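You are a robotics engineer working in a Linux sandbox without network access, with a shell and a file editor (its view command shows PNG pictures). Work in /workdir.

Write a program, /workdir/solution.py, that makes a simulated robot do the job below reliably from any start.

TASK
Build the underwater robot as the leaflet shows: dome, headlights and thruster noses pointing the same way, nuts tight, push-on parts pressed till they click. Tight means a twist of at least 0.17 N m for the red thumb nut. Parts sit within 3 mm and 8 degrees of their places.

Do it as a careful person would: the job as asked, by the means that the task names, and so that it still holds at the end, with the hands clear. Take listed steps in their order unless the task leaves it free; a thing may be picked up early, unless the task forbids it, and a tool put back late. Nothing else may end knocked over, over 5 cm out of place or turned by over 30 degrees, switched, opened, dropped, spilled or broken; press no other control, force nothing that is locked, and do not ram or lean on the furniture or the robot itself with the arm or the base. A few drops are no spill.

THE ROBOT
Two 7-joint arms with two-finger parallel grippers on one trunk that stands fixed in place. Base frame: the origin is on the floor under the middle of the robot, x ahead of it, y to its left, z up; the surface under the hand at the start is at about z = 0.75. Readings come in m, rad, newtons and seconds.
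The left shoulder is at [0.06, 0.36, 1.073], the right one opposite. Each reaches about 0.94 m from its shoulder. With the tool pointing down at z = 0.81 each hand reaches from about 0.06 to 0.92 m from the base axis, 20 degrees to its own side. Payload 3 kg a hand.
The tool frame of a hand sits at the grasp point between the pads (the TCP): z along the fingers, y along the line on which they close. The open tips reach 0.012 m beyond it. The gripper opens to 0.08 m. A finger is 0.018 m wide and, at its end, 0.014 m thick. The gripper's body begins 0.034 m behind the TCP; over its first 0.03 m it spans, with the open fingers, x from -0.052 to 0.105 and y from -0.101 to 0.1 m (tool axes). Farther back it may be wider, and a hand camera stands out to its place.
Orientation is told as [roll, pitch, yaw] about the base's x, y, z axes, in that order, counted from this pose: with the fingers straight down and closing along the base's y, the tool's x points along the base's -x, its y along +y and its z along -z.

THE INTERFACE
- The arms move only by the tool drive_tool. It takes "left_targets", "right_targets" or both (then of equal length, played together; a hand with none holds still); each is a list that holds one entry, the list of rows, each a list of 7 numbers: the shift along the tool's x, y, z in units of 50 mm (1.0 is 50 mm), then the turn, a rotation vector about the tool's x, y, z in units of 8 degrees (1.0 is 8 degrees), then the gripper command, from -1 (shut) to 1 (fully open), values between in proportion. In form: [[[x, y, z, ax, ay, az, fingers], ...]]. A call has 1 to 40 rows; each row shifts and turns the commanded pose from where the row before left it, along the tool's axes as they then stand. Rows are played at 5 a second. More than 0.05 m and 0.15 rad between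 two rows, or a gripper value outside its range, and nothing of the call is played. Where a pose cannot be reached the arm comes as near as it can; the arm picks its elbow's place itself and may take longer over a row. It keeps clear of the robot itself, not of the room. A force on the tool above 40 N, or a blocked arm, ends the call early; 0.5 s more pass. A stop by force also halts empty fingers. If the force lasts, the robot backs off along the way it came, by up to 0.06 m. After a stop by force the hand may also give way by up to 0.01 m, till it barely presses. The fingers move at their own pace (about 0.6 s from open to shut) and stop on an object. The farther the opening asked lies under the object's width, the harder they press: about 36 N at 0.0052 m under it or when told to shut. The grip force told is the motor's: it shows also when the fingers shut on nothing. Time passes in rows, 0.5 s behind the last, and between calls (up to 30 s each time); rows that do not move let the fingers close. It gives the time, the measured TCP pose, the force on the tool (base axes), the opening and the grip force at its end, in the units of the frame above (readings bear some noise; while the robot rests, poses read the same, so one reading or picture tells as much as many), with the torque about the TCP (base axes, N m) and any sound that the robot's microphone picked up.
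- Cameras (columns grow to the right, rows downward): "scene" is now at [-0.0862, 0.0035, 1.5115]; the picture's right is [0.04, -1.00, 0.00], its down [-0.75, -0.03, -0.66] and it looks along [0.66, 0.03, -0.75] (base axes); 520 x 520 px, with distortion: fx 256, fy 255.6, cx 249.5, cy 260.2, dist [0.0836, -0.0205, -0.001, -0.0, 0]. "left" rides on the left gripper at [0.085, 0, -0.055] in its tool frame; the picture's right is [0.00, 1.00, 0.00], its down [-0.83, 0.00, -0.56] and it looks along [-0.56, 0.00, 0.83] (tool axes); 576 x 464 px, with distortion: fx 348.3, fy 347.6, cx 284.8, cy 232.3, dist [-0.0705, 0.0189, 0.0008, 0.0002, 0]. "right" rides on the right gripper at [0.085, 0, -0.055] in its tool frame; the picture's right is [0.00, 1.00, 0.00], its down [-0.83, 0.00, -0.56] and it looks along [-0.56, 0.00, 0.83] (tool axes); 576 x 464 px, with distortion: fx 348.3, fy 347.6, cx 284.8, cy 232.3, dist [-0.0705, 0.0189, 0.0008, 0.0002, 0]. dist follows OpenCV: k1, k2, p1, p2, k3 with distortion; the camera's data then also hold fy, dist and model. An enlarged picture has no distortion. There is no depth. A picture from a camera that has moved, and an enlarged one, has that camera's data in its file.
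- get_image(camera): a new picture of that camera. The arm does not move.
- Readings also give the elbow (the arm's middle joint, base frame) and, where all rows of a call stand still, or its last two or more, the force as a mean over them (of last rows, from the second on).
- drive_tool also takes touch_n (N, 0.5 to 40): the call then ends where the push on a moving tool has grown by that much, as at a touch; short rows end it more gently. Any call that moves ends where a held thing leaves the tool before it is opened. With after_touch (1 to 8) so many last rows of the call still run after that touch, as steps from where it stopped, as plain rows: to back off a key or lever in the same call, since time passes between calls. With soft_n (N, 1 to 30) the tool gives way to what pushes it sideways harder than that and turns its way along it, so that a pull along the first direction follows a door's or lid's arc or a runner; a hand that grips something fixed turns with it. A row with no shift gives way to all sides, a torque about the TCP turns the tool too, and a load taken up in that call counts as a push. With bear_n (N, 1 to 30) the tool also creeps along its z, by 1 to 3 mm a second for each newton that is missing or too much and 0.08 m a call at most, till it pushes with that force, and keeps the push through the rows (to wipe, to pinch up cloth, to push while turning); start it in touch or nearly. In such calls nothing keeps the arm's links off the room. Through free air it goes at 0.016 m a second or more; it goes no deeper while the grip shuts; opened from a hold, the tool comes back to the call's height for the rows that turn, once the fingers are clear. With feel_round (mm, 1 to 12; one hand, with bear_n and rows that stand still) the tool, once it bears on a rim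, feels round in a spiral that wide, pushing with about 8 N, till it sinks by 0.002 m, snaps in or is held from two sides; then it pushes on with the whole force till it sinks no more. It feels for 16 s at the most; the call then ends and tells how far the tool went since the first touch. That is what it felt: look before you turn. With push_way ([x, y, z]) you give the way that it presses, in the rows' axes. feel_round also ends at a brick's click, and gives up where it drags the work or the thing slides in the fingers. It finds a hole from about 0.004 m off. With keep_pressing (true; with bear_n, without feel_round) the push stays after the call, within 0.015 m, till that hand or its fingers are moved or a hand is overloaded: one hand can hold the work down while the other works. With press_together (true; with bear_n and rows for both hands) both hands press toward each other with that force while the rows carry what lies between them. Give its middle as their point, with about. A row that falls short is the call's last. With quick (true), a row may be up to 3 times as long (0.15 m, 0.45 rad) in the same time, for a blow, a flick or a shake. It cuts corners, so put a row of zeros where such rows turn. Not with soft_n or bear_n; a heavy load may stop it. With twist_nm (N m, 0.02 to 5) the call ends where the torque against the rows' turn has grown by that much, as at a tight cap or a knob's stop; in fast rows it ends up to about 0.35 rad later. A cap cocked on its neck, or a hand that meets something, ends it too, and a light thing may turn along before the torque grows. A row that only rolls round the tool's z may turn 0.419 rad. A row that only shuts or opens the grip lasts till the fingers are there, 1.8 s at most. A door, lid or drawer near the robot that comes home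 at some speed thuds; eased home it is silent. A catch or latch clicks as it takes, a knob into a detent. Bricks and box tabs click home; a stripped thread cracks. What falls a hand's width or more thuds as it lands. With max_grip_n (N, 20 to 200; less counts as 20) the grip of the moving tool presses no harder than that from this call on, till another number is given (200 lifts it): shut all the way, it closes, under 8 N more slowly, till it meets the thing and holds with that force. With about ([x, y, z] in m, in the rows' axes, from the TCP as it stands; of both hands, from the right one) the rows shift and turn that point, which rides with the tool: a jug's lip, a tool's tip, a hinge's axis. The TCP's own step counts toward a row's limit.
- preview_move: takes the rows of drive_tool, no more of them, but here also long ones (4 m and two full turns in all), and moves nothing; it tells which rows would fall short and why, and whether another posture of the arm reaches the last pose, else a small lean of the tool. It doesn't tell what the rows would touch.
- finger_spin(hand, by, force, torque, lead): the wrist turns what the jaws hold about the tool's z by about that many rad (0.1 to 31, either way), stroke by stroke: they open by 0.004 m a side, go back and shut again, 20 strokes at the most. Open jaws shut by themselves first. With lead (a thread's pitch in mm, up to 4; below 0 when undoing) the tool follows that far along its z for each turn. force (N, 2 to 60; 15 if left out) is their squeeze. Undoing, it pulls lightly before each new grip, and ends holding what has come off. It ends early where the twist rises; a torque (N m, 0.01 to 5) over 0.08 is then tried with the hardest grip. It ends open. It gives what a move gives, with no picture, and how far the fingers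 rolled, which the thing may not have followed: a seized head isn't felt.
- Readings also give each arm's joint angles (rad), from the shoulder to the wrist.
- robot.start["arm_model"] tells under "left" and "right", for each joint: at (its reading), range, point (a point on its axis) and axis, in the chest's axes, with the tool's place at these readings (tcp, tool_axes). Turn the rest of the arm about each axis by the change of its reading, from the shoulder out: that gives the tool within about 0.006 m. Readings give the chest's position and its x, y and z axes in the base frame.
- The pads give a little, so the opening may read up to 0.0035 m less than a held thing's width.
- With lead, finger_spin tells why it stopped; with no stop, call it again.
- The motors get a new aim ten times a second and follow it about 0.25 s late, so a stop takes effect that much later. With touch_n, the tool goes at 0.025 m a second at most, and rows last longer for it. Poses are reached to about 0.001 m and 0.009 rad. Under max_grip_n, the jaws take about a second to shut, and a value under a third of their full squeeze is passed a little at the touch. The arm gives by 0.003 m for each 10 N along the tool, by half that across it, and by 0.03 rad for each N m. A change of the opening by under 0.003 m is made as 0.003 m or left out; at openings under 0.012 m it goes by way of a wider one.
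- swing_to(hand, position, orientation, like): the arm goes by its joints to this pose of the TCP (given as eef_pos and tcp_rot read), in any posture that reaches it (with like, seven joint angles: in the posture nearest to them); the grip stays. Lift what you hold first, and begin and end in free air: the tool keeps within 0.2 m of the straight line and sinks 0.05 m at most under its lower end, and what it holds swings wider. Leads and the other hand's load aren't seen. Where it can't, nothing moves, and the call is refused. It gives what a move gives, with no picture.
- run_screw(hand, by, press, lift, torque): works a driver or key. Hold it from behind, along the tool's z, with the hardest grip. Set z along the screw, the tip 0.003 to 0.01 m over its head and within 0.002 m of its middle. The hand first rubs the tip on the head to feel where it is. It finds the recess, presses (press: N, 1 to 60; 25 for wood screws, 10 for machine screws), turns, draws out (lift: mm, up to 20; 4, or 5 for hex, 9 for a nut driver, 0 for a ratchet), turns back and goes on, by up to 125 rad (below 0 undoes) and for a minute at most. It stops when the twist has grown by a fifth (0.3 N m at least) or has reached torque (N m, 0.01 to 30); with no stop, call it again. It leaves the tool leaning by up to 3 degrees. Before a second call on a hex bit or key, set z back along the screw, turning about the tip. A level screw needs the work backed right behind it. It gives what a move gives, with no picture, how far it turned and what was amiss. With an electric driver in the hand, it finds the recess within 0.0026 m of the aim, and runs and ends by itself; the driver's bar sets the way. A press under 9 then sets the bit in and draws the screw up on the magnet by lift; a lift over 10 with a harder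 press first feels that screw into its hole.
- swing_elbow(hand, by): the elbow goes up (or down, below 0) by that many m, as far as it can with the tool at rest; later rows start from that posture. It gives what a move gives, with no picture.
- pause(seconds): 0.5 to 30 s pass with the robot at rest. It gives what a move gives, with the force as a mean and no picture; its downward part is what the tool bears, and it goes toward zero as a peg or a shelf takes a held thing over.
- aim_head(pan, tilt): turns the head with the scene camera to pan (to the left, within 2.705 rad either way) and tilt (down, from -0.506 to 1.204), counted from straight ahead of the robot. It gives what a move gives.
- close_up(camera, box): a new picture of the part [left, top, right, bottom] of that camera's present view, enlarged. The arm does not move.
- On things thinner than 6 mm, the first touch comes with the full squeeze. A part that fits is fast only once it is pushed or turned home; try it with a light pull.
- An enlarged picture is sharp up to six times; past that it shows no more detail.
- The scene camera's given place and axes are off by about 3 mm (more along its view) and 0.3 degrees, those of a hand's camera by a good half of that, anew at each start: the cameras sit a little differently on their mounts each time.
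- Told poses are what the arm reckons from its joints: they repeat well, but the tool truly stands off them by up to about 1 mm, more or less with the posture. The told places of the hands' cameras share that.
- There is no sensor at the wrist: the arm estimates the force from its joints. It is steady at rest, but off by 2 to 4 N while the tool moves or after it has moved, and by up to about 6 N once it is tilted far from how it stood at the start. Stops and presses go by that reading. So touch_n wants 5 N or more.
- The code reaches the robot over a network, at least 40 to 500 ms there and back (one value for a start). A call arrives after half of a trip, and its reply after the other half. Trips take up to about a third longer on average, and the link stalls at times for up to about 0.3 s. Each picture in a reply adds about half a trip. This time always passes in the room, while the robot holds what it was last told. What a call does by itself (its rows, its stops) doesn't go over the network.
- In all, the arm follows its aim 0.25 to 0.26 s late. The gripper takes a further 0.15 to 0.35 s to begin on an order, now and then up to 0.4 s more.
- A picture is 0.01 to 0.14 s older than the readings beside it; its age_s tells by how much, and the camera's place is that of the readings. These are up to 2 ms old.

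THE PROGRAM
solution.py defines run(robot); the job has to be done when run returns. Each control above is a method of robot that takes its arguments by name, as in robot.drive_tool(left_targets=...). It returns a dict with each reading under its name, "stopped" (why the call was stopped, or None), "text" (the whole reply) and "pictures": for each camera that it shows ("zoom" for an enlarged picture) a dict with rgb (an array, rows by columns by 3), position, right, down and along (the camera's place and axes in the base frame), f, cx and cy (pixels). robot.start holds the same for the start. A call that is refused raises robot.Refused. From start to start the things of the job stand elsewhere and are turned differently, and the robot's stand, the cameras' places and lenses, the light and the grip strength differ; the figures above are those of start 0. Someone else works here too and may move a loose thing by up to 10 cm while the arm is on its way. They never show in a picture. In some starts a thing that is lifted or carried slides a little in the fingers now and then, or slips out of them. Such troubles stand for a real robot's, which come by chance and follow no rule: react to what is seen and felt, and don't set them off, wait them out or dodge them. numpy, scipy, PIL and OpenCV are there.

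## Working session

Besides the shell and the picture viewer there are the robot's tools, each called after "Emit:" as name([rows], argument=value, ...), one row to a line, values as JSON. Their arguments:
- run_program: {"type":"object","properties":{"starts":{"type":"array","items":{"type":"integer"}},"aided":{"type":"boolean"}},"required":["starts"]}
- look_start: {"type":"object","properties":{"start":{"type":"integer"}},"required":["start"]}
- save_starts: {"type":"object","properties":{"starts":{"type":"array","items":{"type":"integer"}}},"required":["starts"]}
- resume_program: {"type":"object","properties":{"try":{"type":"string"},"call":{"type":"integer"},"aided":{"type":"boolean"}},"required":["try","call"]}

Start 0 reads:
clock: 0.0
left_eef_pos: [0.5994, 0.2023, 1.0731]
left_tcp_rot: [0.0, 0.0, 0.0]
left_contact_force: [0.0, 0.0, 0.0]
left_torque: [0.0, 0.0, 0.0]
left_finger_gap: 0.0801
left_gripper_force: 0.0
left_joint angles: [0.197, 0.042, 0.089, 2.011, -0.005, 1.089, 0.286]
left_elbow: [0.1521, 0.334, 1.385]
right_eef_pos: [0.5457, -0.2457, 1.0628]
right_tcp_rot: [0.0, 0.0, 0.0]
right_contact_force: [0.0, 0.0, 0.0]
right_torque: [0.0, 0.0, 0.0]
right_finger_gap: 0.0801
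right_gripper_force: 0.1
right_joint angles: [0.131, -0.136, 0.098, 2.246, 0.016, 1.03, 0.22]
right_elbow: [0.097, -0.3471, 1.3971]
chest position: [0.0001, -0.0001, 1.0731]
chest axes: [[1.0, 0.0, 0.0], [0.0, 1.0, 0.0], [0.0, 0.0, 1.0]]
head pan, tilt: [0.045, 0.855]
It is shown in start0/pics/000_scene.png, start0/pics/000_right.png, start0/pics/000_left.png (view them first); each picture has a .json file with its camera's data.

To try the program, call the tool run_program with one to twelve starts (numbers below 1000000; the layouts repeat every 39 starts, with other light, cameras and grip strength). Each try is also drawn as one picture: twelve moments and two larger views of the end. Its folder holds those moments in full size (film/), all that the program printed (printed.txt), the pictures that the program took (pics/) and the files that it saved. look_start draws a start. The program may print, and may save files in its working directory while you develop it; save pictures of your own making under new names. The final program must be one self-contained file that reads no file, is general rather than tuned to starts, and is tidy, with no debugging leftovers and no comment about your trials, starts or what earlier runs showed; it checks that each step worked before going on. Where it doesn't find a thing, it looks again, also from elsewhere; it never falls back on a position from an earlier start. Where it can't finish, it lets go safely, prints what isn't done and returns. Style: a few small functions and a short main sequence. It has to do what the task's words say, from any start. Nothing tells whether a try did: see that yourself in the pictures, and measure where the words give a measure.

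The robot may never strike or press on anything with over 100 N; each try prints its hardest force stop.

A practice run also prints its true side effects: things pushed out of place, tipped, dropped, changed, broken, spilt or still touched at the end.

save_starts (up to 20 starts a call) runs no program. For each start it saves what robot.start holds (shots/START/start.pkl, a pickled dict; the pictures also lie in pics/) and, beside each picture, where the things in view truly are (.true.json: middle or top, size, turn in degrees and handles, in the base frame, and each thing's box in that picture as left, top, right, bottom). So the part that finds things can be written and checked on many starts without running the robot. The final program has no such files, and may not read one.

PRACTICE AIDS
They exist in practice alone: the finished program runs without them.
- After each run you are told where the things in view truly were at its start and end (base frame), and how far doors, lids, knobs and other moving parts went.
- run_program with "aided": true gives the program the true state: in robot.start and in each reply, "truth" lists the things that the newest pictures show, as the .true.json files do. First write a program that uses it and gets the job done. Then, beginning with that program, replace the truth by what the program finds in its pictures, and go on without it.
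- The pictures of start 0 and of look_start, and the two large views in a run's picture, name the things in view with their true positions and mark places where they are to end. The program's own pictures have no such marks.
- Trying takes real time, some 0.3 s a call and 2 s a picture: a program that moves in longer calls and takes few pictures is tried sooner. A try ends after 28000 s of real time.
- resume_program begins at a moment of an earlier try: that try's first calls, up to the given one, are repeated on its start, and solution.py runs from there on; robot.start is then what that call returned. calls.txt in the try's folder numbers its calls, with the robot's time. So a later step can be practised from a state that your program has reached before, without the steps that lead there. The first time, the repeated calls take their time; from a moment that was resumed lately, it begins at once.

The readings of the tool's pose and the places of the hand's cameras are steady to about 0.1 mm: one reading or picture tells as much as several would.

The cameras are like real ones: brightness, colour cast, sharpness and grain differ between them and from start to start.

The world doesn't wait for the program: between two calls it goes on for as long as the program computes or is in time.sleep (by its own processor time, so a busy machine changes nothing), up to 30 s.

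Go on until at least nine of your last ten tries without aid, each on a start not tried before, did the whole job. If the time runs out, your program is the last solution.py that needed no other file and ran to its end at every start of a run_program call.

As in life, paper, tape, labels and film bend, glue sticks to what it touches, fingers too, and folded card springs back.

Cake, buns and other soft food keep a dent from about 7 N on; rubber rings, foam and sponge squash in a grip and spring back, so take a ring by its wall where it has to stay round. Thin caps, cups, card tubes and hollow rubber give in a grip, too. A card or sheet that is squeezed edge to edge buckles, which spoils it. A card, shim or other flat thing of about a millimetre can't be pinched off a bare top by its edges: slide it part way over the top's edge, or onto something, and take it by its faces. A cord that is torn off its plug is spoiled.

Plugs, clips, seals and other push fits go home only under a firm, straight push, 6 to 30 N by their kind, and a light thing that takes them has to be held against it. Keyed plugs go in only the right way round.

```bash
cd /workdir; ls -laR . | head -50; nproc; free -g; python3 -c "import sys, numpy, scipy, cv2, PIL; print(sys.version, numpy.__version__, scipy.__version__, cv2.__version__, PIL.__version__)"; for f in start0/pics/*.json; do echo $f; cat $f; echo; done
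```

```text
.:
total 16
drwxr-xr-x  4 agent agent 4096 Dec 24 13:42 .
drwxr-xr-x 22 root  root  4096 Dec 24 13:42 ..
drwxr-xr-x  2 agent agent 4096 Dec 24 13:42 pics
drwxr-xr-x  3 agent agent 4096 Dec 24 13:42 start0

./pics:
total 8
drwxr-xr-x 2 agent agent 4096 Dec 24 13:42 .
drwxr-xr-x 4 agent agent 4096 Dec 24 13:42 ..

./start0:
total 12
drwxr-xr-x 3 agent agent 4096 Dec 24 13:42 .
drwxr-xr-x 4 agent agent 4096 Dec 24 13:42 ..
drwxr-xr-x 2 agent agent 4096 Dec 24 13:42 pics

./start0/pics:
total 1036
drwxr-xr-x 2 agent agent   4096 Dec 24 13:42 .
drwxr-xr-x 3 agent agent   4096 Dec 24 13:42 ..
-rw-r--r-- 1 agent agent    273 Jan  1  1970 000_left.json
-rw-r--r-- 1 agent agent 331778 Jan  1  1970 000_left.png
-rw-r--r-- 1 agent agent    275 Jan  1  1970 000_right.json
-rw-r--r-- 1 agent agent 331810 Jan  1  1970 000_right.png
-rw-r--r-- 1 agent agent    274 Jan  1  1970 000_scene.json
-rw-r--r-- 1 agent agent 365737 Jan  1  1970 000_scene.png
2
               total        used        free      shared  buff/cache   available
Mem:               3           0           3           0           0           3
Swap:              0           0           0
3.13.15 (main, Aug  5 2026, 12:25:43) [GCC 15.3.0] 2.3.5 1.16.1 4.12.0 12.3.0
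start0/pics/000_left.json
{"position": [0.5153, 0.2022, 1.127], "right": [0.0008, 1.0, 0.0003], "down": [0.8279, -0.0009, 0.5608], "along": [0.5608, -0.0002, -0.8279], "f": 348.3, "cx": 284.8, "cy": 232.3, "fy": 347.6, "dist": [-0.0705, 0.0189, 0.0008, 0.0002, 0], "model": "radial", "age_s": 0.029}
start0/pics/000_right.json
{"position": [0.4596, -0.2454, 1.1183], "right": [0.0013, 1.0, 0.0004], "down": [0.8281, -0.0012, 0.5605], "along": [0.5605, -0.0004, -0.8281], "f": 348.3, "cx": 284.8, "cy": 232.3, "fy": 347.6, "dist": [-0.0705, 0.0189, 0.0008, 0.0002, 0], "model": "radial", "age_s": 0.025}
start0/pics/000_scene.json
{"position": [-0.0862, 0.0035, 1.5115], "right": [0.0445, -0.999, 0.0], "down": [-0.7538, -0.0336, -0.6563], "along": [0.6556, 0.0292, -0.7545], "f": 256.0, "cx": 249.5, "cy": 260.2, "fy": 255.6, "dist": [0.0836, -0.0205, -0.001, -0.0, 0], "model": "radial", "age_s": 0.042}
```

View /workdir/start0/pics/000_scene.png

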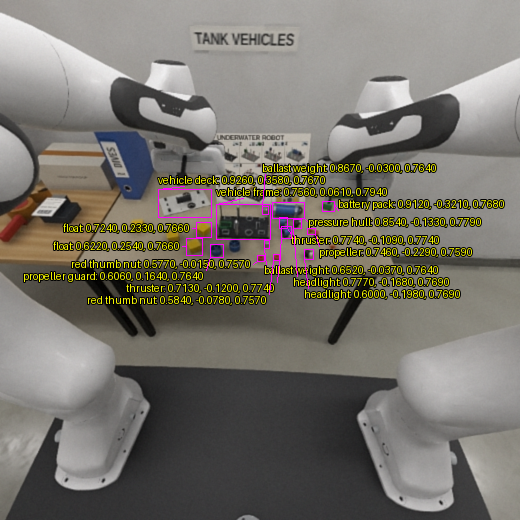

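View /workdir/start0/pics/000_right.png

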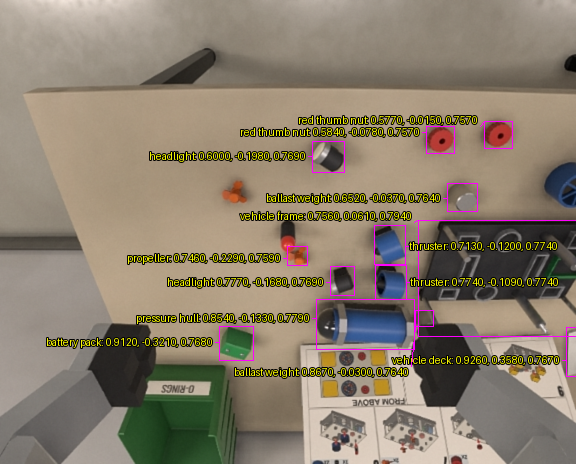

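View /workdir/start0/pics/000_left.png

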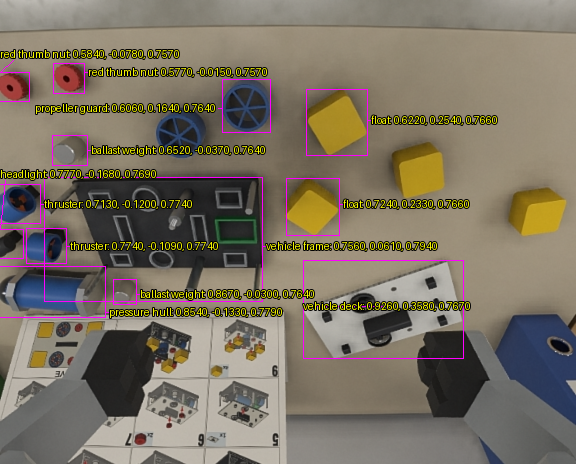

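Emit:
save_starts(starts=[0,1,2,3,4,5,6,7,8,9,10,11,12,13,14,15,16,17,18,19])

```text
shots/0: start.pkl, pics/000_scene.true.json, pics/000_right.true.json, pics/000_left.true.json
shots/1: start.pkl, pics/000_scene.true.json, pics/000_right.true.json, pics/000_left.true.json
shots/2: start.pkl, pics/000_scene.true.json, pics/000_right.true.json, pics/000_left.true.json
shots/3: start.pkl, pics/000_scene.true.json, pics/000_right.true.json, pics/000_left.true.json
shots/4: start.pkl, pics/000_scene.true.json, pics/000_right.true.json, pics/000_left.true.json
shots/5: start.pkl, pics/000_scene.true.json, pics/000_right.true.json, pics/000_left.true.json
shots/6: start.pkl, pics/000_scene.true.json, pics/000_right.true.json, pics/000_left.true.json
shots/7: start.pkl, pics/000_scene.true.json, pics/000_right.true.json, pics/000_left.true.json
shots/8: start.pkl, pics/000_scene.true.json, pics/000_right.true.json, pics/000_left.true.json
shots/9: start.pkl, pics/000_scene.true.json, pics/000_right.true.json, pics/000_left.true.json
shots/10: start.pkl, pics/000_scene.true.json, pics/000_right.true.json, pics/000_left.true.json
shots/11: start.pkl, pics/000_scene.true.json, pics/000_right.true.json, pics/000_left.true.json
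shots/12: start.pkl, pics/000_scene.true.json, pics/000_right.true.json, pics/000_left.true.json
shots/13: start.pkl, pics/000_scene.true.json, pics/000_right.true.json, pics/000_left.true.json
shots/14: start.pkl, pics/000_scene.true.json, pics/000_right.true.json, pics/000_left.true.json
shots/15: start.pkl, pics/000_scene.true.json, pics/000_right.true.json, pics/000_left.true.json
shots/16: start.pkl, pics/000_scene.true.json, pics/000_right.true.json, pics/000_left.true.json
shots/17: start.pkl, pics/000_scene.true.json, pics/000_right.true.json, pics/000_left.true.json
shots/18: start.pkl, pics/000_scene.true.json, pics/000_right.true.json, pics/000_left.true.json
shots/19: start.pkl, pics/000_scene.true.json, pics/000_right.true.json, pics/000_left.true.json
```

Emit:
look_start(start=1)

```text
clock: 0.0
left_eef_pos: [0.4949, 0.1605, 1.0989]
left_tcp_rot: [-0.002, -0.002, 0.0]
left_contact_force: [0.0, 0.0, 0.0]
left_torque: [0.0, 0.0, 0.0]
left_finger_gap: 0.0801
left_gripper_force: 0.0
left_joint angles: [0.304, -0.23, 0.117, 2.253, 0.031, 1.117, 0.405]
left_elbow: [0.0641, 0.349, 1.3988]
right_eef_pos: [0.535, -0.1879, 1.046]
right_tcp_rot: [0.0, 0.0, 0.0]
right_contact_force: [0.0, 0.0, 0.0]
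right_torque: [0.0, 0.0, 0.0]
right_finger_gap: 0.0801
right_gripper_force: 0.1
right_joint angles: [0.253, -0.098, 0.093, 2.251, 0.01, 0.988, 0.34]
right_elbow: [0.107, -0.34, 1.3961]
chest position: [-0.0, 0.0001, 1.073]
chest axes: [[1.0, -0.0004, 0.0], [0.0004, 1.0, 0.0], [0.0, 0.0, 1.0]]
head pan, tilt: [0.175, 0.649]
pictures: runs/002_start1/pics/000_scene.png, runs/002_start1/pics/000_right.png, runs/002_start1/pics/000_left.png
```

```bash
cd /workdir; python3 - <<'E'
import json,pickle
for c in ['scene','left','right']:
    d=json.load(open(f'shots/0/pics/000_{c}.true.json'))
    print(c, type(d))
    for t in (d if isinstance(d,list) else d.items()): print('  ',t)
s=pickle.load(open('shots/0/start.pkl','rb'))
for k,v in s.items():
    if k=='pictures':
        for c,p in v.items(): print(c,{a:(b if a!='rgb' else b.shape) for a,b in p.items()})
    else: print(k,':',v)
E
```

```text
scene <class 'dict'>
   ('time_s', 0.0)
   ('things', [{'name': 'vehicle frame', 'centre': [0.756, 0.061, 0.794], 'size': [0.22, 0.132, 0.089], 'yaw': -90.0, 'tilt': 0, 'foot_top_z': [0.75, 0.839], 'box': [216, 204, 270, 239]}, {'name': 'pressure hull', 'centre': [0.854, -0.133, 0.779], 'size': [0.133, 0.052, 0.057], 'yaw': -95.0, 'tilt': 0, 'foot_top_z': [0.75, 0.807], 'box': [272, 202, 304, 218]}, {'name': 'vehicle deck', 'centre': [0.926, 0.358, 0.767], 'size': [0.22, 0.136, 0.034], 'yaw': -64.0, 'tilt': 0, 'foot_top_z': [0.75, 0.784], 'box': [158, 189, 211, 217]}, {'name': 'ballast weight', 'centre': [0.867, -0.03, 0.764], 'size': [0.024, 0.024, 0.028], 'yaw': -120.0, 'tilt': 0, 'foot_top_z': [0.75, 0.778], 'box': [262, 206, 268, 214]}, {'name': 'ballast weight', 'centre': [0.652, -0.037, 0.764], 'size': [0.024, 0.024, 0.028], 'yaw': -98.0, 'tilt': 0, 'foot_top_z': [0.75, 0.778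], 'box': [264, 240, 269, 248]}, {'name': 'battery pack', 'centre': [0.912, -0.321, 0.768], 'size': [0.042, 0.028, 0.036], 'yaw': -117.0, 'tilt': 0, 'foot_top_z': [0.75, 0.785], 'box': [322, 201, 334, 211]}, {'name': 'thruster', 'centre': [0.774, -0.109, 0.774], 'size': [0.033, 0.036, 0.049], 'yaw': -98.0, 'tilt': 0, 'foot_top_z': [0.75, 0.799], 'box': [279, 217, 287, 228]}, {'name': 'headlight', 'centre': [0.777, -0.168, 0.769], 'size': [0.027, 0.025, 0.038], 'yaw': -67.0, 'tilt': 0, 'foot_top_z': [0.75, 0.787], 'box': [293, 219, 301, 228]}, {'name': 'red thumb nut', 'centre': [0.577, -0.015, 0.757], 'size': [0.024, 0.024, 0.015], 'yaw': -107.0, 'tilt': 0, 'foot_top_z': [0.75, 0.765], 'box': [257, 255, 264, 261]}, {'name': 'propeller', 'centre': [0.746, -0.229, 0.759], 'size': [0.027, 0.031, 0.019], 'yaw': -83.0, 'tilt': 0, 'foot_top_z': [0.75, 0.769], 'box': [307, 228, 315, 234]}, {'name': 'propeller guard', 'centre': [0.606, 0.164, 0.764], 'size': [0.046, 0.046, 0.028], 'yaw': -84.0, 'tilt': 0, 'foot_top_z': [0.75, 0.778], 'box': [210, 244, 223, 257]}, {'name': 'float', 'centre': [0.622, 0.254, 0.766], 'size': [0.046, 0.046, 0.032], 'yaw': -58.0, 'tilt': 0, 'foot_top_z': [0.75, 0.782], 'box': [186, 238, 202, 255]}, {'name': 'float', 'centre': [0.724, 0.233, 0.766], 'size': [0.046, 0.046, 0.032], 'yaw': -126.0, 'tilt': 0, 'foot_top_z': [0.75, 0.782], 'box': [196, 222, 211, 237]}, {'name': 'thruster', 'centre': [0.713, -0.12, 0.774], 'size': [0.033, 0.036, 0.049], 'yaw': -62.0, 'tilt': 0, 'foot_top_z': [0.75, 0.799], 'box': [281, 226, 291, 238]}, {'name': 'headlight', 'centre': [0.6, -0.198, 0.769], 'size': [0.027, 0.025, 0.038], 'yaw': -123.0, 'tilt': 0, 'foot_top_z': [0.75, 0.787], 'box': [304, 249, 313, 259]}, {'name': 'red thumb nut', 'centre': [0.584, -0.078, 0.757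], 'size': [0.024, 0.024, 0.015], 'yaw': -73.0, 'tilt': 0, 'foot_top_z': [0.75, 0.765], 'box': [273, 254, 280, 260]}])
left <class 'dict'>
   ('time_s', 0.0)
   ('things', [{'name': 'vehicle frame', 'centre': [0.756, 0.061, 0.794], 'size': [0.22, 0.132, 0.089], 'yaw': -90.0, 'tilt': 0, 'foot_top_z': [0.75, 0.839], 'box': [44, 177, 262, 301]}, {'name': 'pressure hull', 'centre': [0.854, -0.133, 0.779], 'size': [0.133, 0.052, 0.057], 'yaw': -95.0, 'tilt': 0, 'foot_top_z': [0.75, 0.807], 'box': [-3, 266, 105, 317]}, {'name': 'vehicle deck', 'centre': [0.926, 0.358, 0.767], 'size': [0.22, 0.136, 0.034], 'yaw': -64.0, 'tilt': 0, 'foot_top_z': [0.75, 0.784], 'box': [303, 260, 463, 358]}, {'name': 'ballast weight', 'centre': [0.867, -0.03, 0.764], 'size': [0.024, 0.024, 0.028], 'yaw': -120.0, 'tilt': 0, 'foot_top_z': [0.75, 0.778], 'box': [113, 279, 136, 304]}, {'name': 'ballast weight', 'centre': [0.652, -0.037, 0.764], 'size': [0.024, 0.024, 0.028], 'yaw': -98.0, 'tilt': 0, 'foot_top_z': [0.75, 0.778], 'box': [52, 135, 87, 165]}, {'name': 'battery pack', 'centre': [0.912, -0.321, 0.768], 'size': [0.042, 0.028, 0.036], 'yaw': -117.0, 'tilt': 0, 'foot_top_z': [0.75, 0.785]}, {'name': 'thruster', 'centre': [0.774, -0.109, 0.774], 'size': [0.033, 0.036, 0.049], 'yaw': -98.0, 'tilt': 0, 'foot_top_z': [0.75, 0.799], 'box': [26, 228, 66, 263]}, {'name': 'headlight', 'centre': [0.777, -0.168, 0.769], 'size': [0.027, 0.025, 0.038], 'yaw': -67.0, 'tilt': 0, 'foot_top_z': [0.75, 0.787], 'box': [-13, 229, 23, 258]}, {'name': 'red thumb nut', 'centre': [0.577, -0.015, 0.757], 'size': [0.024, 0.024, 0.015], 'yaw': -107.0, 'tilt': 0, 'foot_top_z': [0.75, 0.765], 'box': [53, 63, 84, 93]}, {'name': 'propeller', 'centre': [0.746, -0.229, 0.759], 'size': [0.027, 0.031, 0.019], 'yaw': -83.0, 'tilt':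 0, 'foot_top_z': [0.75, 0.769]}, {'name': 'propeller guard', 'centre': [0.606, 0.164, 0.764], 'size': [0.046, 0.046, 0.028], 'yaw': -84.0, 'tilt': 0, 'foot_top_z': [0.75, 0.778], 'box': [222, 79, 270, 132]}, {'name': 'float', 'centre': [0.622, 0.254, 0.766], 'size': [0.046, 0.046, 0.032], 'yaw': -58.0, 'tilt': 0, 'foot_top_z': [0.75, 0.782], 'box': [306, 89, 367, 155]}, {'name': 'float', 'centre': [0.724, 0.233, 0.766], 'size': [0.046, 0.046, 0.032], 'yaw': -126.0, 'tilt': 0, 'foot_top_z': [0.75, 0.782], 'box': [286, 178, 339, 235]}, {'name': 'thruster', 'centre': [0.713, -0.12, 0.774], 'size': [0.033, 0.036, 0.049], 'yaw': -62.0, 'tilt': 0, 'foot_top_z': [0.75, 0.799], 'box': [-8, 184, 40, 223]}, {'name': 'headlight', 'centre': [0.6, -0.198, 0.769], 'size': [0.027, 0.025, 0.038], 'yaw': -123.0, 'tilt': 0, 'foot_top_z': [0.75, 0.787]}, {'name': 'red thumb nut', 'centre': [0.584, -0.078, 0.757], 'size': [0.024, 0.024, 0.015], 'yaw': -73.0, 'tilt': 0, 'foot_top_z': [0.75, 0.765], 'box': [-3, 72, 29, 101]}])
right <class 'dict'>
   ('time_s', 0.0)
   ('things', [{'name': 'vehicle frame', 'centre': [0.756, 0.061, 0.794], 'size': [0.22, 0.132, 0.089], 'yaw': -90.0, 'tilt': 0, 'foot_top_z': [0.75, 0.839], 'box': [418, 220, 583, 336]}, {'name': 'pressure hull', 'centre': [0.854, -0.133, 0.779], 'size': [0.133, 0.052, 0.057], 'yaw': -95.0, 'tilt': 0, 'foot_top_z': [0.75, 0.807], 'box': [316, 299, 414, 349]}, {'name': 'vehicle deck', 'centre': [0.926, 0.358, 0.767], 'size': [0.22, 0.136, 0.034], 'yaw': -64.0, 'tilt': 0, 'foot_top_z': [0.75, 0.784], 'box': [566, 327, 583, 376]}, {'name': 'ballast weight', 'centre': [0.867, -0.03, 0.764], 'size': [0.024, 0.024, 0.028], 'yaw': -120.0, 'tilt': 0, 'foot_top_z': [0.75, 0.778], 'box': [415, 310, 433, 326]}, {'name': 'ballast weight', 'centre':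 [0.652, -0.037, 0.764], 'size': [0.024, 0.024, 0.028], 'yaw': -98.0, 'tilt': 0, 'foot_top_z': [0.75, 0.778], 'box': [447, 183, 477, 211]}, {'name': 'battery pack', 'centre': [0.912, -0.321, 0.768], 'size': [0.042, 0.028, 0.036], 'yaw': -117.0, 'tilt': 0, 'foot_top_z': [0.75, 0.785], 'box': [219, 326, 253, 360]}, {'name': 'thruster', 'centre': [0.774, -0.109, 0.774], 'size': [0.033, 0.036, 0.049], 'yaw': -98.0, 'tilt': 0, 'foot_top_z': [0.75, 0.799], 'box': [375, 265, 406, 299]}, {'name': 'headlight', 'centre': [0.777, -0.168, 0.769], 'size': [0.027, 0.025, 0.038], 'yaw': -67.0, 'tilt': 0, 'foot_top_z': [0.75, 0.787], 'box': [330, 266, 354, 295]}, {'name': 'red thumb nut', 'centre': [0.577, -0.015, 0.757], 'size': [0.024, 0.024, 0.015], 'yaw': -107.0, 'tilt': 0, 'foot_top_z': [0.75, 0.765], 'box': [484, 121, 512, 148]}, {'name': 'propeller', 'centre': [0.746, -0.229, 0.759], 'size': [0.027, 0.031, 0.019], 'yaw': -83.0, 'tilt': 0, 'foot_top_z': [0.75, 0.769], 'box': [287, 246, 307, 265]}, {'name': 'propeller guard', 'centre': [0.606, 0.164, 0.764], 'size': [0.046, 0.046, 0.028], 'yaw': -84.0, 'tilt': 0, 'foot_top_z': [0.75, 0.778]}, {'name': 'float', 'centre': [0.622, 0.254, 0.766], 'size': [0.046, 0.046, 0.032], 'yaw': -58.0, 'tilt': 0, 'foot_top_z': [0.75, 0.782]}, {'name': 'float', 'centre': [0.724, 0.233, 0.766], 'size': [0.046, 0.046, 0.032], 'yaw': -126.0, 'tilt': 0, 'foot_top_z': [0.75, 0.782]}, {'name': 'thruster', 'centre': [0.713, -0.12, 0.774], 'size': [0.033, 0.036, 0.049], 'yaw': -62.0, 'tilt': 0, 'foot_top_z': [0.75, 0.799], 'box': [374, 225, 405, 264]}, {'name': 'headlight', 'centre': [0.6, -0.198, 0.769], 'size': [0.027, 0.025, 0.038], 'yaw': -123.0, 'tilt': 0, 'foot_top_z': [0.75, 0.787], 'box': [312, 141, 344, 172]}, {'name': 'red thumb nut', 'centre': [0.584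, -0.078, 0.757], 'size': [0.024, 0.024, 0.015], 'yaw': -73.0, 'tilt': 0, 'foot_top_z': [0.75, 0.765], 'box': [426, 126, 454, 153]}])
stopped : None
text : clock: 0.0
left_eef_pos: [0.5994, 0.2023, 1.0731]
left_tcp_rot: [0.0, 0.0, 0.0]
left_contact_force: [0.0, 0.0, 0.0]
left_torque: [0.0, 0.0, 0.0]
left_finger_gap: 0.0801
left_gripper_force: 0.0
left_joint angles: [0.197, 0.042, 0.089, 2.011, -0.005, 1.089, 0.286]
left_elbow: [0.1521, 0.334, 1.385]
right_eef_pos: [0.5457, -0.2457, 1.0628]
right_tcp_rot: [0.0, 0.0, 0.0]
right_contact_force: [0.0, 0.0, 0.0]
right_torque: [0.0, 0.0, 0.0]
right_finger_gap: 0.0801
right_gripper_force: 0.1
right_joint angles: [0.131, -0.136, 0.098, 2.246, 0.016, 1.03, 0.22]
right_elbow: [0.097, -0.3471, 1.3971]
chest position: [0.0001, -0.0001, 1.0731]
chest axes: [[1.0, 0.0, 0.0], [0.0, 1.0, 0.0], [0.0, 0.0, 1.0]]
head pan, tilt: [0.045, 0.855]
clock : 0.0
left_eef_pos : [0.5994, 0.2023, 1.0731]
left_tcp_rot : [0.0, 0.0, 0.0]
left_contact_force : [0.0, 0.0, 0.0]
left_torque : [0.0, 0.0, 0.0]
left_finger_gap : 0.0801
left_gripper_force : 0.0
left_joint angles : [0.197, 0.042, 0.089, 2.011, -0.005, 1.089, 0.286]
left_elbow : [0.1521, 0.334, 1.385]
right_eef_pos : [0.5457, -0.2457, 1.0628]
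right_tcp_rot : [0.0, 0.0, 0.0]
right_contact_force : [0.0, 0.0, 0.0]
right_torque : [0.0, 0.0, 0.0]
right_finger_gap : 0.0801
right_gripper_force : 0.1
right_joint angles : [0.131, -0.136, 0.098, 2.246, 0.016, 1.03, 0.22]
right_elbow : [0.097, -0.3471, 1.3971]
chest position : [0.0001, -0.0001, 1.0731]
chest axes : [[1.0, 0.0, 0.0], [0.0, 1.0, 0.0], [0.0, 0.0, 1.0]]
head pan, tilt : [0.045, 0.855]
scene {'position': array([-0.0862,  0.0035,  1.5115]), 'right': array([ 0.0445, -0.999 ,  0.    ]), 'down': array([-0.7538, -0.0336, -0.6563]), 'along': array([ 0.6556,  0.0292, -0.7545]), 'f': 256.0, 'cx': 249.5, 'cy': 260.2, 'fy': 255.6, 'dist': array([ 0.0836, -0.0205, -0.001 , -0.    ,  0.    ]), 'model': 'radial', 'age_s': 0.042, 'rgb': (520, 520, 3)}
right {'position': array([ 0.4596, -0.2454,  1.1183]), 'right': array([1.3e-03, 1.0e+00, 4.0e-04]), 'down': array([ 0.8281, -0.0012,  0.5605]), 'along': array([ 5.605e-01, -4.000e-04, -8.281e-01]), 'f': 348.3, 'cx': 284.8, 'cy': 232.3, 'fy': 347.6, 'dist': array([-0.0705,  0.0189,  0.0008,  0.0002,  0.    ]), 'model': 'radial', 'age_s': 0.025, 'rgb': (464, 576, 3)}
left {'position': array([0.5153, 0.2022, 1.127 ]), 'right': array([8.e-04, 1.e+00, 3.e-04]), 'down': array([ 0.8279, -0.0009,  0.5608]), 'along': array([ 5.608e-01, -2.000e-04, -8.279e-01]), 'f': 348.3, 'cx': 284.8, 'cy': 232.3, 'fy': 347.6, 'dist': array([-0.0705,  0.0189,  0.0008,  0.0002,  0.    ]), 'model': 'radial', 'age_s': 0.029, 'rgb': (464, 576, 3)}
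arm_model : {'left': {'at': [0.1967, 0.04241, 0.08866, 2.01132, -0.00436, 1.08874, 0.28711], 'range': [[-2.86234, 2.86234], [-1.72788, 1.72788], [-2.86234, 2.86234], [0.10472, 3.03687], [-2.86234, 2.86234], [-0.57596, 3.12414], [-3.64774, 2.07694]], 'point': [[0.06, 0.36, 0.0], [0.06, 0.36, 0.0], [0.0732, 0.3574, 0.3157], [0.1523, 0.3342, 0.3122], [0.5153, 0.2273, 0.207], [0.5153, 0.2273, 0.207], [0.5996, 0.2024, 0.1]], 'axis': [[0.0, 0.0, -1.0], [0.1955, 0.9807, 0.0], [-0.0417, 0.0083, -0.9991], [0.2814, 0.9596, -0.0038], [-0.8494, 0.251, 0.4642], [0.2834, 0.959, 0.0001], [0.0006, -0.0003, 1.0]], 'slides': [False, False, False, False, False, False, False], 'tcp': [0.5995, 0.2024, 0.0], 'tool_axes': [[-1.0, 0.0003, 0.0006], [0.0003, 1.0, 0.0003], [-0.0006, 0.0003, -1.0]]}, 'right': {'at': [0.1309, -0.13526, 0.09721, 2.24694, 0.01588, 1.02992, 0.22009], 'range': [[-2.86234, 2.86234], [-1.72788, 1.72788], [-2.86234, 2.86234], [0.10472, 3.03687], [-2.86234, 2.86234], [-0.57596, 3.12414], [-3.64774, 2.07694]], 'point': [[0.06, -0.36, 0.0], [0.06, -0.36, 0.0], [0.0177, -0.3656, 0.3131], [0.0973, -0.347, 0.3242], [0.4597, -0.2649, 0.197], [0.4597, -0.2649, 0.197], [0.5456, -0.2457, 0.0899]], 'axis': [[0.0, 0.0, 1.0], [-0.1306, 0.9914, 0.0], [-0.1338, -0.0176, 0.9909], [-0.2254, 0.9742, -0.0131], [0.8364, 0.1866, -0.5154], [-0.2175, 0.9761, 0.0004], [-0.0007, 0.0003, -1.0]], 'slides': [False, False, False, False, False, False, False], 'tcp': [0.5455, -0.2457, -0.0101], 'tool_axes': [[-1.0, 0.0008, 0.0007], [0.0008, 1.0, 0.0003], [-0.0007, 0.0003, -1.0]]}}
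```

View /workdir/runs/002_start1/pics/000_scene.png

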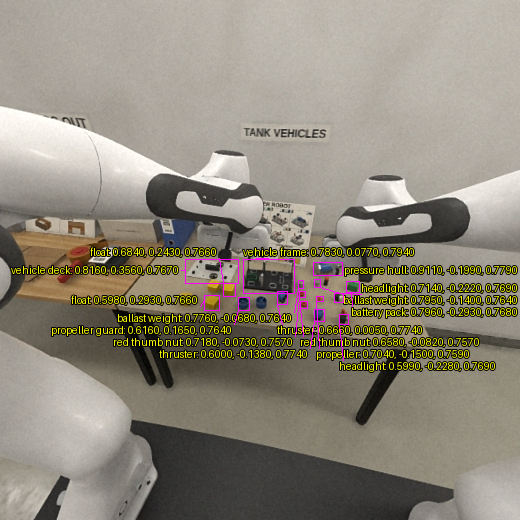

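```bash
mkdir -p /workdir/dev; cd /workdir; cat > dev/lib0.py <<'E'
import numpy as np, cv2, pickle
from scipy.spatial.transform import Rotation as Rot
R0=np.diag([-1.,1.,-1.])
def rpy2R(r): return Rot.from_euler('xyz',r).as_matrix()@R0
def R2rpy(R): return Rot.from_matrix(R@R0).as_euler('xyz')
class Arm:
    def __init__(s,robot,side):
        s.robot,s.side=robot,side; s.g=1.0; s.upd(robot.start)
    def upd(s,r):
        s.r=r; s.p=np.array(r[s.side+'_eef_pos']); s.R=rpy2R(r[s.side+'_tcp_rot'])
    def rows(s,p,R,g=None,step=0.045,ang=0.13):
        g=s.g if g is None else g
        rv=Rot.from_matrix(s.R.T@R).as_rotvec()
        n=int(max(1,np.ceil(np.linalg.norm(p-s.p)/step),np.ceil(np.linalg.norm(rv)/ang)))
        out=[];Rc=s.R
        for i in range(n):
            d=Rc.T@(p-s.p)/n
            out.append([*(d/0.05),*(rv/n/np.radians(8)),g]); Rc=Rc@Rot.from_rotvec(rv/n).as_matrix()
        return [[float(v) for v in r] for r in out]
    def go(s,p,rpy=None,g=None,step=0.045,**kw):
        R=s.R if rpy is None else rpy2R(rpy)
        if g is not None: s.g=g
        rows=s.rows(np.array(p,float),R,step=step)
        for i in range(0,len(rows),40):
            r=s.robot.drive_tool(**{s.side+'_targets':[rows[i:i+40]]},**kw); s.upd(r)
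        print(s.side,'->',np.round(p,4),'at',s.p,r[s.side+'_tcp_rot'],r['stopped'],list(r['pictures']))
        return r
def save(name,r):
    for c,p in r['pictures'].items():
        cv2.imwrite(f'{name}_{c}.png',p['rgb'][...,::-1])
E
cat dev/lib0.py > solution.py; cat >> solution.py <<'E'
def run(robot):
    L,R=Arm(robot,'left'),Arm(robot,'right')
    r=L.go([0.55,0.45,1.1],[0,0,0]); print(r['text'])
    R.go([0.55,-0.45,1.1],[0,0,0])
    r=robot.aim_head(pan=0.0,tilt=0.6); print(r['text'])
    robot.get_image(camera='scene')
    r=robot.close_up(camera='scene',box=[190,180,330,320]); print(r['text'])
    print({k:(v if k!='rgb' else v.shape) for k,v in r['pictures']['zoom'].items()})
    R.go([0.78,-0.04,1.02],[0,-0.4,0])
    robot.get_image(camera='right')
    for b in [[100,150,300,310],[280,150,480,310],[100,280,300,440],[280,280,480,440]]:
        r=robot.close_up(camera='right',box=b)
    print({k:(v if k!='rgb' else v.shape) for k,v in r['pictures']['zoom'].items()})
E
```

```text
(no output)
```

Emit:
run_program(starts=[0], aided=true)

```text
start 0: the program ran to its end; ended at 9 s after 11 calls; force stops 0; side effects: none; picture: runs/003_start0/film.png
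truly, at the start (base frame, m): vehicle frame middle [0.756, 0.061, 0.794], turned -90.0 degrees; pressure hull middle [0.854, -0.133, 0.779], turned -95.0 degrees; vehicle deck middle [0.926, 0.358, 0.767], turned -64.0 degrees; ballast weight middle [0.867, -0.03, 0.764], turned -120.0 degrees; ballast weight middle [0.652, -0.037, 0.764], turned -98.0 degrees; battery pack middle [0.912, -0.321, 0.768], turned -117.0 degrees; thruster middle [0.774, -0.109, 0.774], turned -98.0 degrees; headlight middle [0.777, -0.168, 0.769], turned -67.0 degrees; red thumb nut middle [0.577, -0.015, 0.757], turned -107.0 degrees; propeller middle [0.746, -0.229, 0.759], turned -83.0 degrees; propeller guard middle [0.606, 0.164, 0.764], turned -84.0 degrees; float middle [0.622, 0.254, 0.766], turned -58.0 degrees; float middle [0.724, 0.233, 0.766], turned -126.0 degrees; thruster middle [0.713, -0.12, 0.774], turned -62.0 degrees; headlight middle [0.6, -0.198, 0.769], turned -123.0 degrees; red thumb nut middle [0.584, -0.078, 0.757], turned -73.0 degrees
truly, at the end (base frame, m): vehicle frame middle [0.756, 0.061, 0.794], turned -90.0 degrees; pressure hull middle [0.854, -0.133, 0.779], turned -95.0 degrees; vehicle deck middle [0.926, 0.358, 0.767], turned -64.0 degrees; ballast weight middle [0.867, -0.03, 0.764], turned -120.0 degrees; ballast weight middle [0.652, -0.037, 0.764], turned -98.0 degrees; battery pack middle [0.912, -0.321, 0.768], turned -117.0 degrees; thruster middle [0.774, -0.109, 0.774], turned -98.0 degrees; headlight middle [0.777, -0.168, 0.769], turned -67.0 degrees; red thumb nut middle [0.577, -0.015, 0.757], turned -107.0 degrees; propeller middle [0.746, -0.229, 0.759], turned -83.0 degrees; propeller guard middle [0.606, 0.164, 0.764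], turned -84.0 degrees; float middle [0.622, 0.254, 0.766], turned -58.0 degrees; float middle [0.724, 0.233, 0.766], turned -126.0 degrees; thruster middle [0.713, -0.12, 0.774], turned -62.0 degrees; headlight middle [0.6, -0.198, 0.769], turned -123.0 degrees; red thumb nut middle [0.584, -0.078, 0.757], turned -73.0 degrees
left -> [0.55 0.45 1.1 ] at [0.55   0.4504 1.1005] [-0.002, 0.0, -0.002] None []
clock: 1.9
left_eef_pos: [0.55, 0.4504, 1.1005]
left_tcp_rot: [-0.002, 0.0, -0.002]
left_contact_force: [-0.2, -3.4, 0.8]
left_torque: [0.22, -0.04, 0.3]
left_finger_gap: 0.0801
left_gripper_force: 0.0
left_joint angles: [-0.021, -0.171, -0.154, 2.185, -0.026, 1.126, -0.164]
left_elbow: [0.086, 0.3728, 1.3982]
right_eef_pos: [0.5457, -0.2459, 1.0628]
right_tcp_rot: [0.0, 0.0, 0.0]
right_contact_force: [0.1, 0.0, -0.2]
right_torque: [-0.07, -0.02, -0.02]
right_finger_gap: 0.0801
right_gripper_force: 0.0
right_joint angles: [0.131, -0.136, 0.098, 2.248, 0.016, 1.03, 0.22]
right_elbow: [0.097, -0.3471, 1.3971]
left joints allow a turn about the tool's z of: [3.491, -2.269]
chest position: [0.0001, -0.0003, 1.0731]
chest axes: [[1.0, 0.0001, 0.0], [-0.0001, 1.0, 0.0002], [0.0, -0.0002, 1.0]]
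head pan, tilt: [0.044, 0.855]
right -> [ 0.55 -0.45  1.1 ] at [ 0.5497 -0.4506  1.1002] [0.003, 0.0, 0.0] None []
clock: 4.7
left_eef_pos: [0.5505, 0.4502, 1.1001]
left_tcp_rot: [0.0, 0.0, 0.0]
left_contact_force: [0.0, -0.8, 0.1]
left_torque: [-0.01, -0.01, 0.11]
left_finger_gap: 0.0801
left_gripper_force: 0.0
left_joint angles: [-0.021, -0.169, -0.152, 2.183, -0.028, 1.126, -0.159]
left_elbow: [0.087, 0.3728, 1.398]
right_eef_pos: [0.5498, -0.4499, 1.1002]
right_tcp_rot: [0.0, 0.0, 0.0]
right_contact_force: [0.3, 1.7, 1.2]
right_torque: [-0.25, -0.06, 0.18]
right_finger_gap: 0.0801
right_gripper_force: 0.0
right_joint angles: [-0.044, -0.171, -0.131, 2.187, -0.024, 1.126, -0.162]
right_elbow: [0.0861, -0.3718, 1.398]
chest position: [0.0001, -0.0001, 1.0731]
chest axes: [[1.0, 0.0, 0.0], [0.0, 1.0, 0.0], [0.0, 0.0, 1.0]]
head pan, tilt: [-0.002, 0.602]
3.73 times; it has an f, cx and cy of its own
{'position': array([-7.5700e-02, -1.0000e-04,  1.5327e+00]), 'right': array([-0.0012, -1.    ,  0.    ]), 'down': array([-5.657e-01,  7.000e-04, -8.246e-01]), 'along': array([ 0.8246, -0.001 , -0.5657]), 'f': 956.0, 'cx': 221.5, 'cy': 297.1, 'age_s': 0.023, 'rgb': (520, 520, 3)}
right -> [ 0.78 -0.04  1.02] at [ 0.7811 -0.0416  1.0188] [-0.005, -0.396, 0.0] None []
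{'position': array([ 0.6807, -0.0414,  1.0373]), 'right': array([ 0.0017,  1.    , -0.0046]), 'down': array([0.5475, 0.0029, 0.8368]), 'along': array([ 0.8368, -0.004 , -0.5475]), 'f': 951.1, 'cx': 17.1, 'cy': -130.9, 'age_s': 0.03, 'rgb': (461, 576, 3)}
```

```bash
cd /workdir; ls -R runs/003_start0; cat runs/003_start0/calls.txt
```

```text
runs/003_start0:
calls.txt
film
film.png
pics
printed.txt
solution.py

runs/003_start0/film:
00_0s.png
01_0s.png
02_0s.png
03_5s.png
04_5s.png
05_5s.png
06_5s.png
07_5s.png
08_5s.png
09_9s.png
10_9s.png
11_9s.png

runs/003_start0/pics:
000_left.json
000_left.png
000_right.json
000_right.png
000_scene.json
000_scene.png
004_scene.json
004_scene.png
005_zoom.json
005_zoom.png
007_right.json
007_right.png
008_zoom.json
008_zoom.png
009_zoom.json
009_zoom.png
010_zoom.json
010_zoom.png
011_zoom.json
011_zoom.png
1 1.9 s drive_tool
2 3.5 s drive_tool
3 4.7 s aim_head
4 4.8 s get_image
5 4.9 s close_up
6 8.5 s drive_tool
7 8.6 s get_image
8 8.7 s close_up
9 8.9 s close_up
10 9.0 s close_up
11 9.1 s close_up
```

View /workdir/runs/003_start0/film.png

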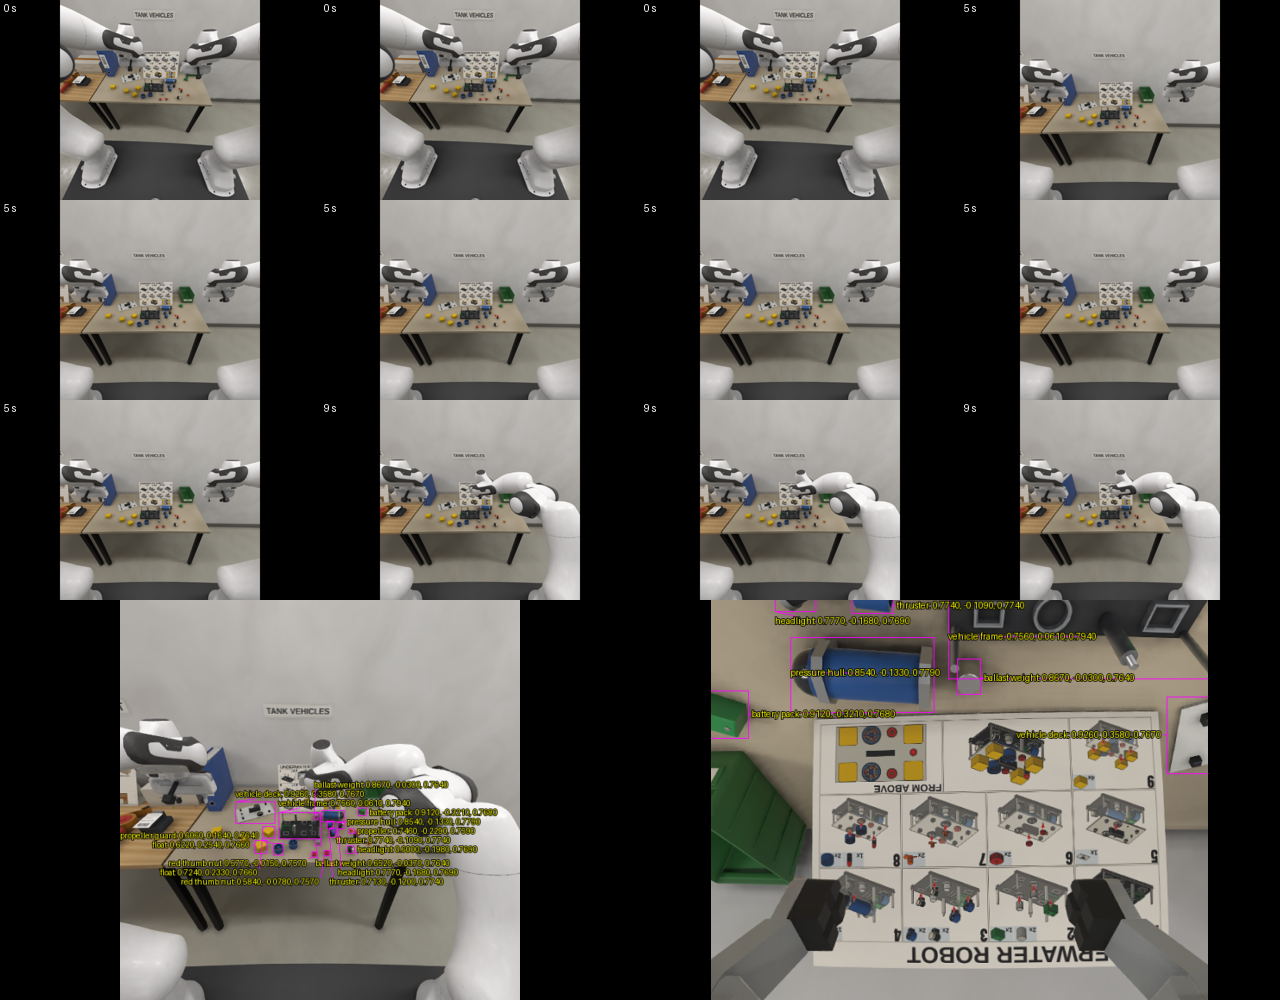

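```bash
cd /workdir; cat dev/lib0.py > solution.py; cat >> solution.py <<'E'
def run(robot):
    L,R=Arm(robot,'left'),Arm(robot,'right')
    r=L.go([0.55,0.45,1.1],[0,0,0])
    R.go([0.80,-0.04,1.04],[0,-0.75,0])
    robot.get_image(camera='right')
    R.go([0.82,-0.02,1.03],[0,-0.7,0])
    robot.get_image(camera='right')
E
```

```text
(no output)
```

Emit:
run_program(starts=[0])

```text
start 0: the program ran to its end; ended at 5 s after 5 calls; force stops 0; side effects: none; picture: runs/004_start0/film.png
truly, at the start (base frame, m): vehicle frame middle [0.756, 0.061, 0.794], turned -90.0 degrees; pressure hull middle [0.854, -0.133, 0.779], turned -95.0 degrees; vehicle deck middle [0.926, 0.358, 0.767], turned -64.0 degrees; ballast weight middle [0.867, -0.03, 0.764], turned -120.0 degrees; ballast weight middle [0.652, -0.037, 0.764], turned -98.0 degrees; battery pack middle [0.912, -0.321, 0.768], turned -117.0 degrees; thruster middle [0.774, -0.109, 0.774], turned -98.0 degrees; headlight middle [0.777, -0.168, 0.769], turned -67.0 degrees; red thumb nut middle [0.577, -0.015, 0.757], turned -107.0 degrees; propeller middle [0.746, -0.229, 0.759], turned -83.0 degrees; propeller guard middle [0.606, 0.164, 0.764], turned -84.0 degrees; float middle [0.622, 0.254, 0.766], turned -58.0 degrees; float middle [0.724, 0.233, 0.766], turned -126.0 degrees; thruster middle [0.713, -0.12, 0.774], turned -62.0 degrees; headlight middle [0.6, -0.198, 0.769], turned -123.0 degrees; red thumb nut middle [0.584, -0.078, 0.757], turned -73.0 degrees
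truly, at the end (base frame, m): vehicle frame middle [0.756, 0.061, 0.794], turned -90.0 degrees; pressure hull middle [0.854, -0.133, 0.779], turned -95.0 degrees; vehicle deck middle [0.926, 0.358, 0.767], turned -64.0 degrees; ballast weight middle [0.867, -0.03, 0.764], turned -120.0 degrees; ballast weight middle [0.652, -0.037, 0.764], turned -98.0 degrees; battery pack middle [0.912, -0.321, 0.768], turned -117.0 degrees; thruster middle [0.774, -0.109, 0.774], turned -98.0 degrees; headlight middle [0.777, -0.168, 0.769], turned -67.0 degrees; red thumb nut middle [0.577, -0.015, 0.757], turned -107.0 degrees; propeller middle [0.746, -0.229, 0.759], turned -83.0 degrees; propeller guard middle [0.606, 0.164, 0.764], turned -84.0 degrees; float middle [0.622, 0.254, 0.766], turned -58.0 degrees; float middle [0.724, 0.233, 0.766], turned -126.0 degrees; thruster middle [0.713, -0.12, 0.774], turned -62.0 degrees; headlight middle [0.6, -0.198, 0.769], turned -123.0 degrees; red thumb nut middle [0.584, -0.078, 0.757], turned -73.0 degrees
left -> [0.55 0.45 1.1 ] at [0.5499 0.4505 1.1   ] [-0.002, 0.0, -0.002] None []
right -> [ 0.8  -0.04  1.04] at [ 0.7997 -0.0401  1.0405] [-0.007, -0.743, 0.005] None []
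right -> [ 0.82 -0.02  1.03] at [ 0.8203 -0.0202  1.0288] [0.011, -0.707, -0.005] None []
```

```bash
cd /workdir; python3 -c "
import cv2,numpy as np
a=[cv2.imread(f'runs/004_start0/pics/00{i}_right.png') for i in (3,5)]
cv2.imwrite('pics/a.png',np.hstack(a))"
```

```text
[ WARN:0@0.038] global loadsave.cpp:275 findDecoder imread_('runs/004_start0/pics/005_right.png'): can't open/read file: check file path/integrity
Traceback (most recent call last):
  File "<string>", line 4, in <module>
    cv2.imwrite('pics/a.png',np.hstack(a))
                             ~~~~~~~~~^^^
ValueError: all the input arrays must have same number of dimensions, but the array at index 0 has 3 dimension(s) and the array at index 1 has 1 dimension(s)
```

View /workdir/pics/a.png

```text
The path /workdir/pics/a.png does not exist. Please provide a valid path.
```

```bash
cd /workdir; ls runs/004_start0/pics; cat > dev/mont.py <<'E'
import sys,cv2,numpy as np
# mont.py out cols [rot] files...
out,cols=sys.argv[1],int(sys.argv[2]); fs=sys.argv[3:]; rot=False; sc=1.0
while fs[0]=='rot' or fs[0].startswith('s='):
    if fs[0]=='rot': rot=True
    else: sc=float(fs[0][2:])
    fs=fs[1:]
ims=[]
for f in fs:
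    im=cv2.imread(f)
    if rot: im=im[::-1,::-1].copy()
    if sc!=1: im=cv2.resize(im,None,fx=sc,fy=sc,interpolation=cv2.INTER_AREA if sc<1 else cv2.INTER_CUBIC)
    cv2.putText(im,f.split('/')[-1][:-4],(3,12),0,0.42,(0,255,255),1)
    ims.append(im)
h=max(i.shape[0] for i in ims);w=max(i.shape[1] for i in ims)
rows=(len(ims)+cols-1)//cols
M=np.zeros((rows*h,cols*w,3),np.uint8)
for k,i in enumerate(ims): M[k//cols*h:k//cols*h+i.shape[0],k%cols*w:k%cols*w+i.shape[1]]=i
cv2.imwrite(out,M)
E
python3 dev/mont.py pics/a.png 2 $(ls runs/004_start0/pics/00[1-9]_right.png)
```

```text
000_left.json
000_left.png
000_right.json
000_right.png
000_scene.json
000_scene.png
003_right.json
003_right.png
006_right.json
006_right.png
```

View /workdir/pics/a.png

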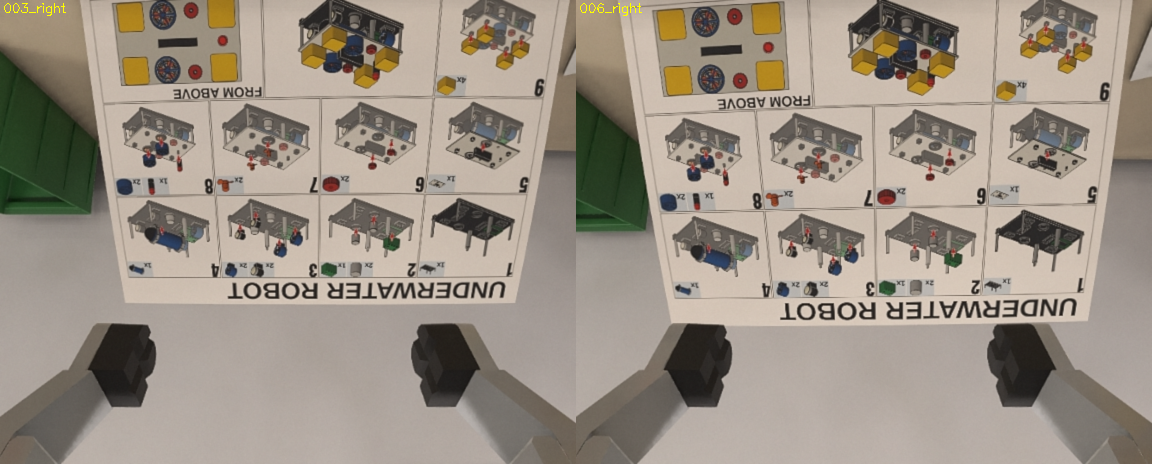

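```bash
cd /workdir; cat dev/lib0.py > solution.py; cat >> solution.py <<'E'
def run(robot):
    L,R=Arm(robot,'left'),Arm(robot,'right')
    r=L.go([0.55,0.45,1.1],[0,0,0])
    R.go([0.80,-0.04,1.04],[0,-0.75,0])
    R.go([0.82,-0.02,1.03],[0,-0.7,0])
    def z(cx,cy,w=124): robot.close_up(camera='right',box=[int(cx-w/2),max(0,int(cy-w*.403)),int(cx+w/2),max(0,int(cy-w*.403))+int(w*.806)])
    for c in [(458,250),(352,252),(248,254),(142,254),(472,156),(358,158),(244,160),(130,162)]: z(*c)
    R.go([0.82,-0.02,1.03],[0,-0.58,0])
    robot.get_image(camera='right')
    z(478,100,140);z(325,100,160);z(150,105,180)
E
```

```text
(no output)
```

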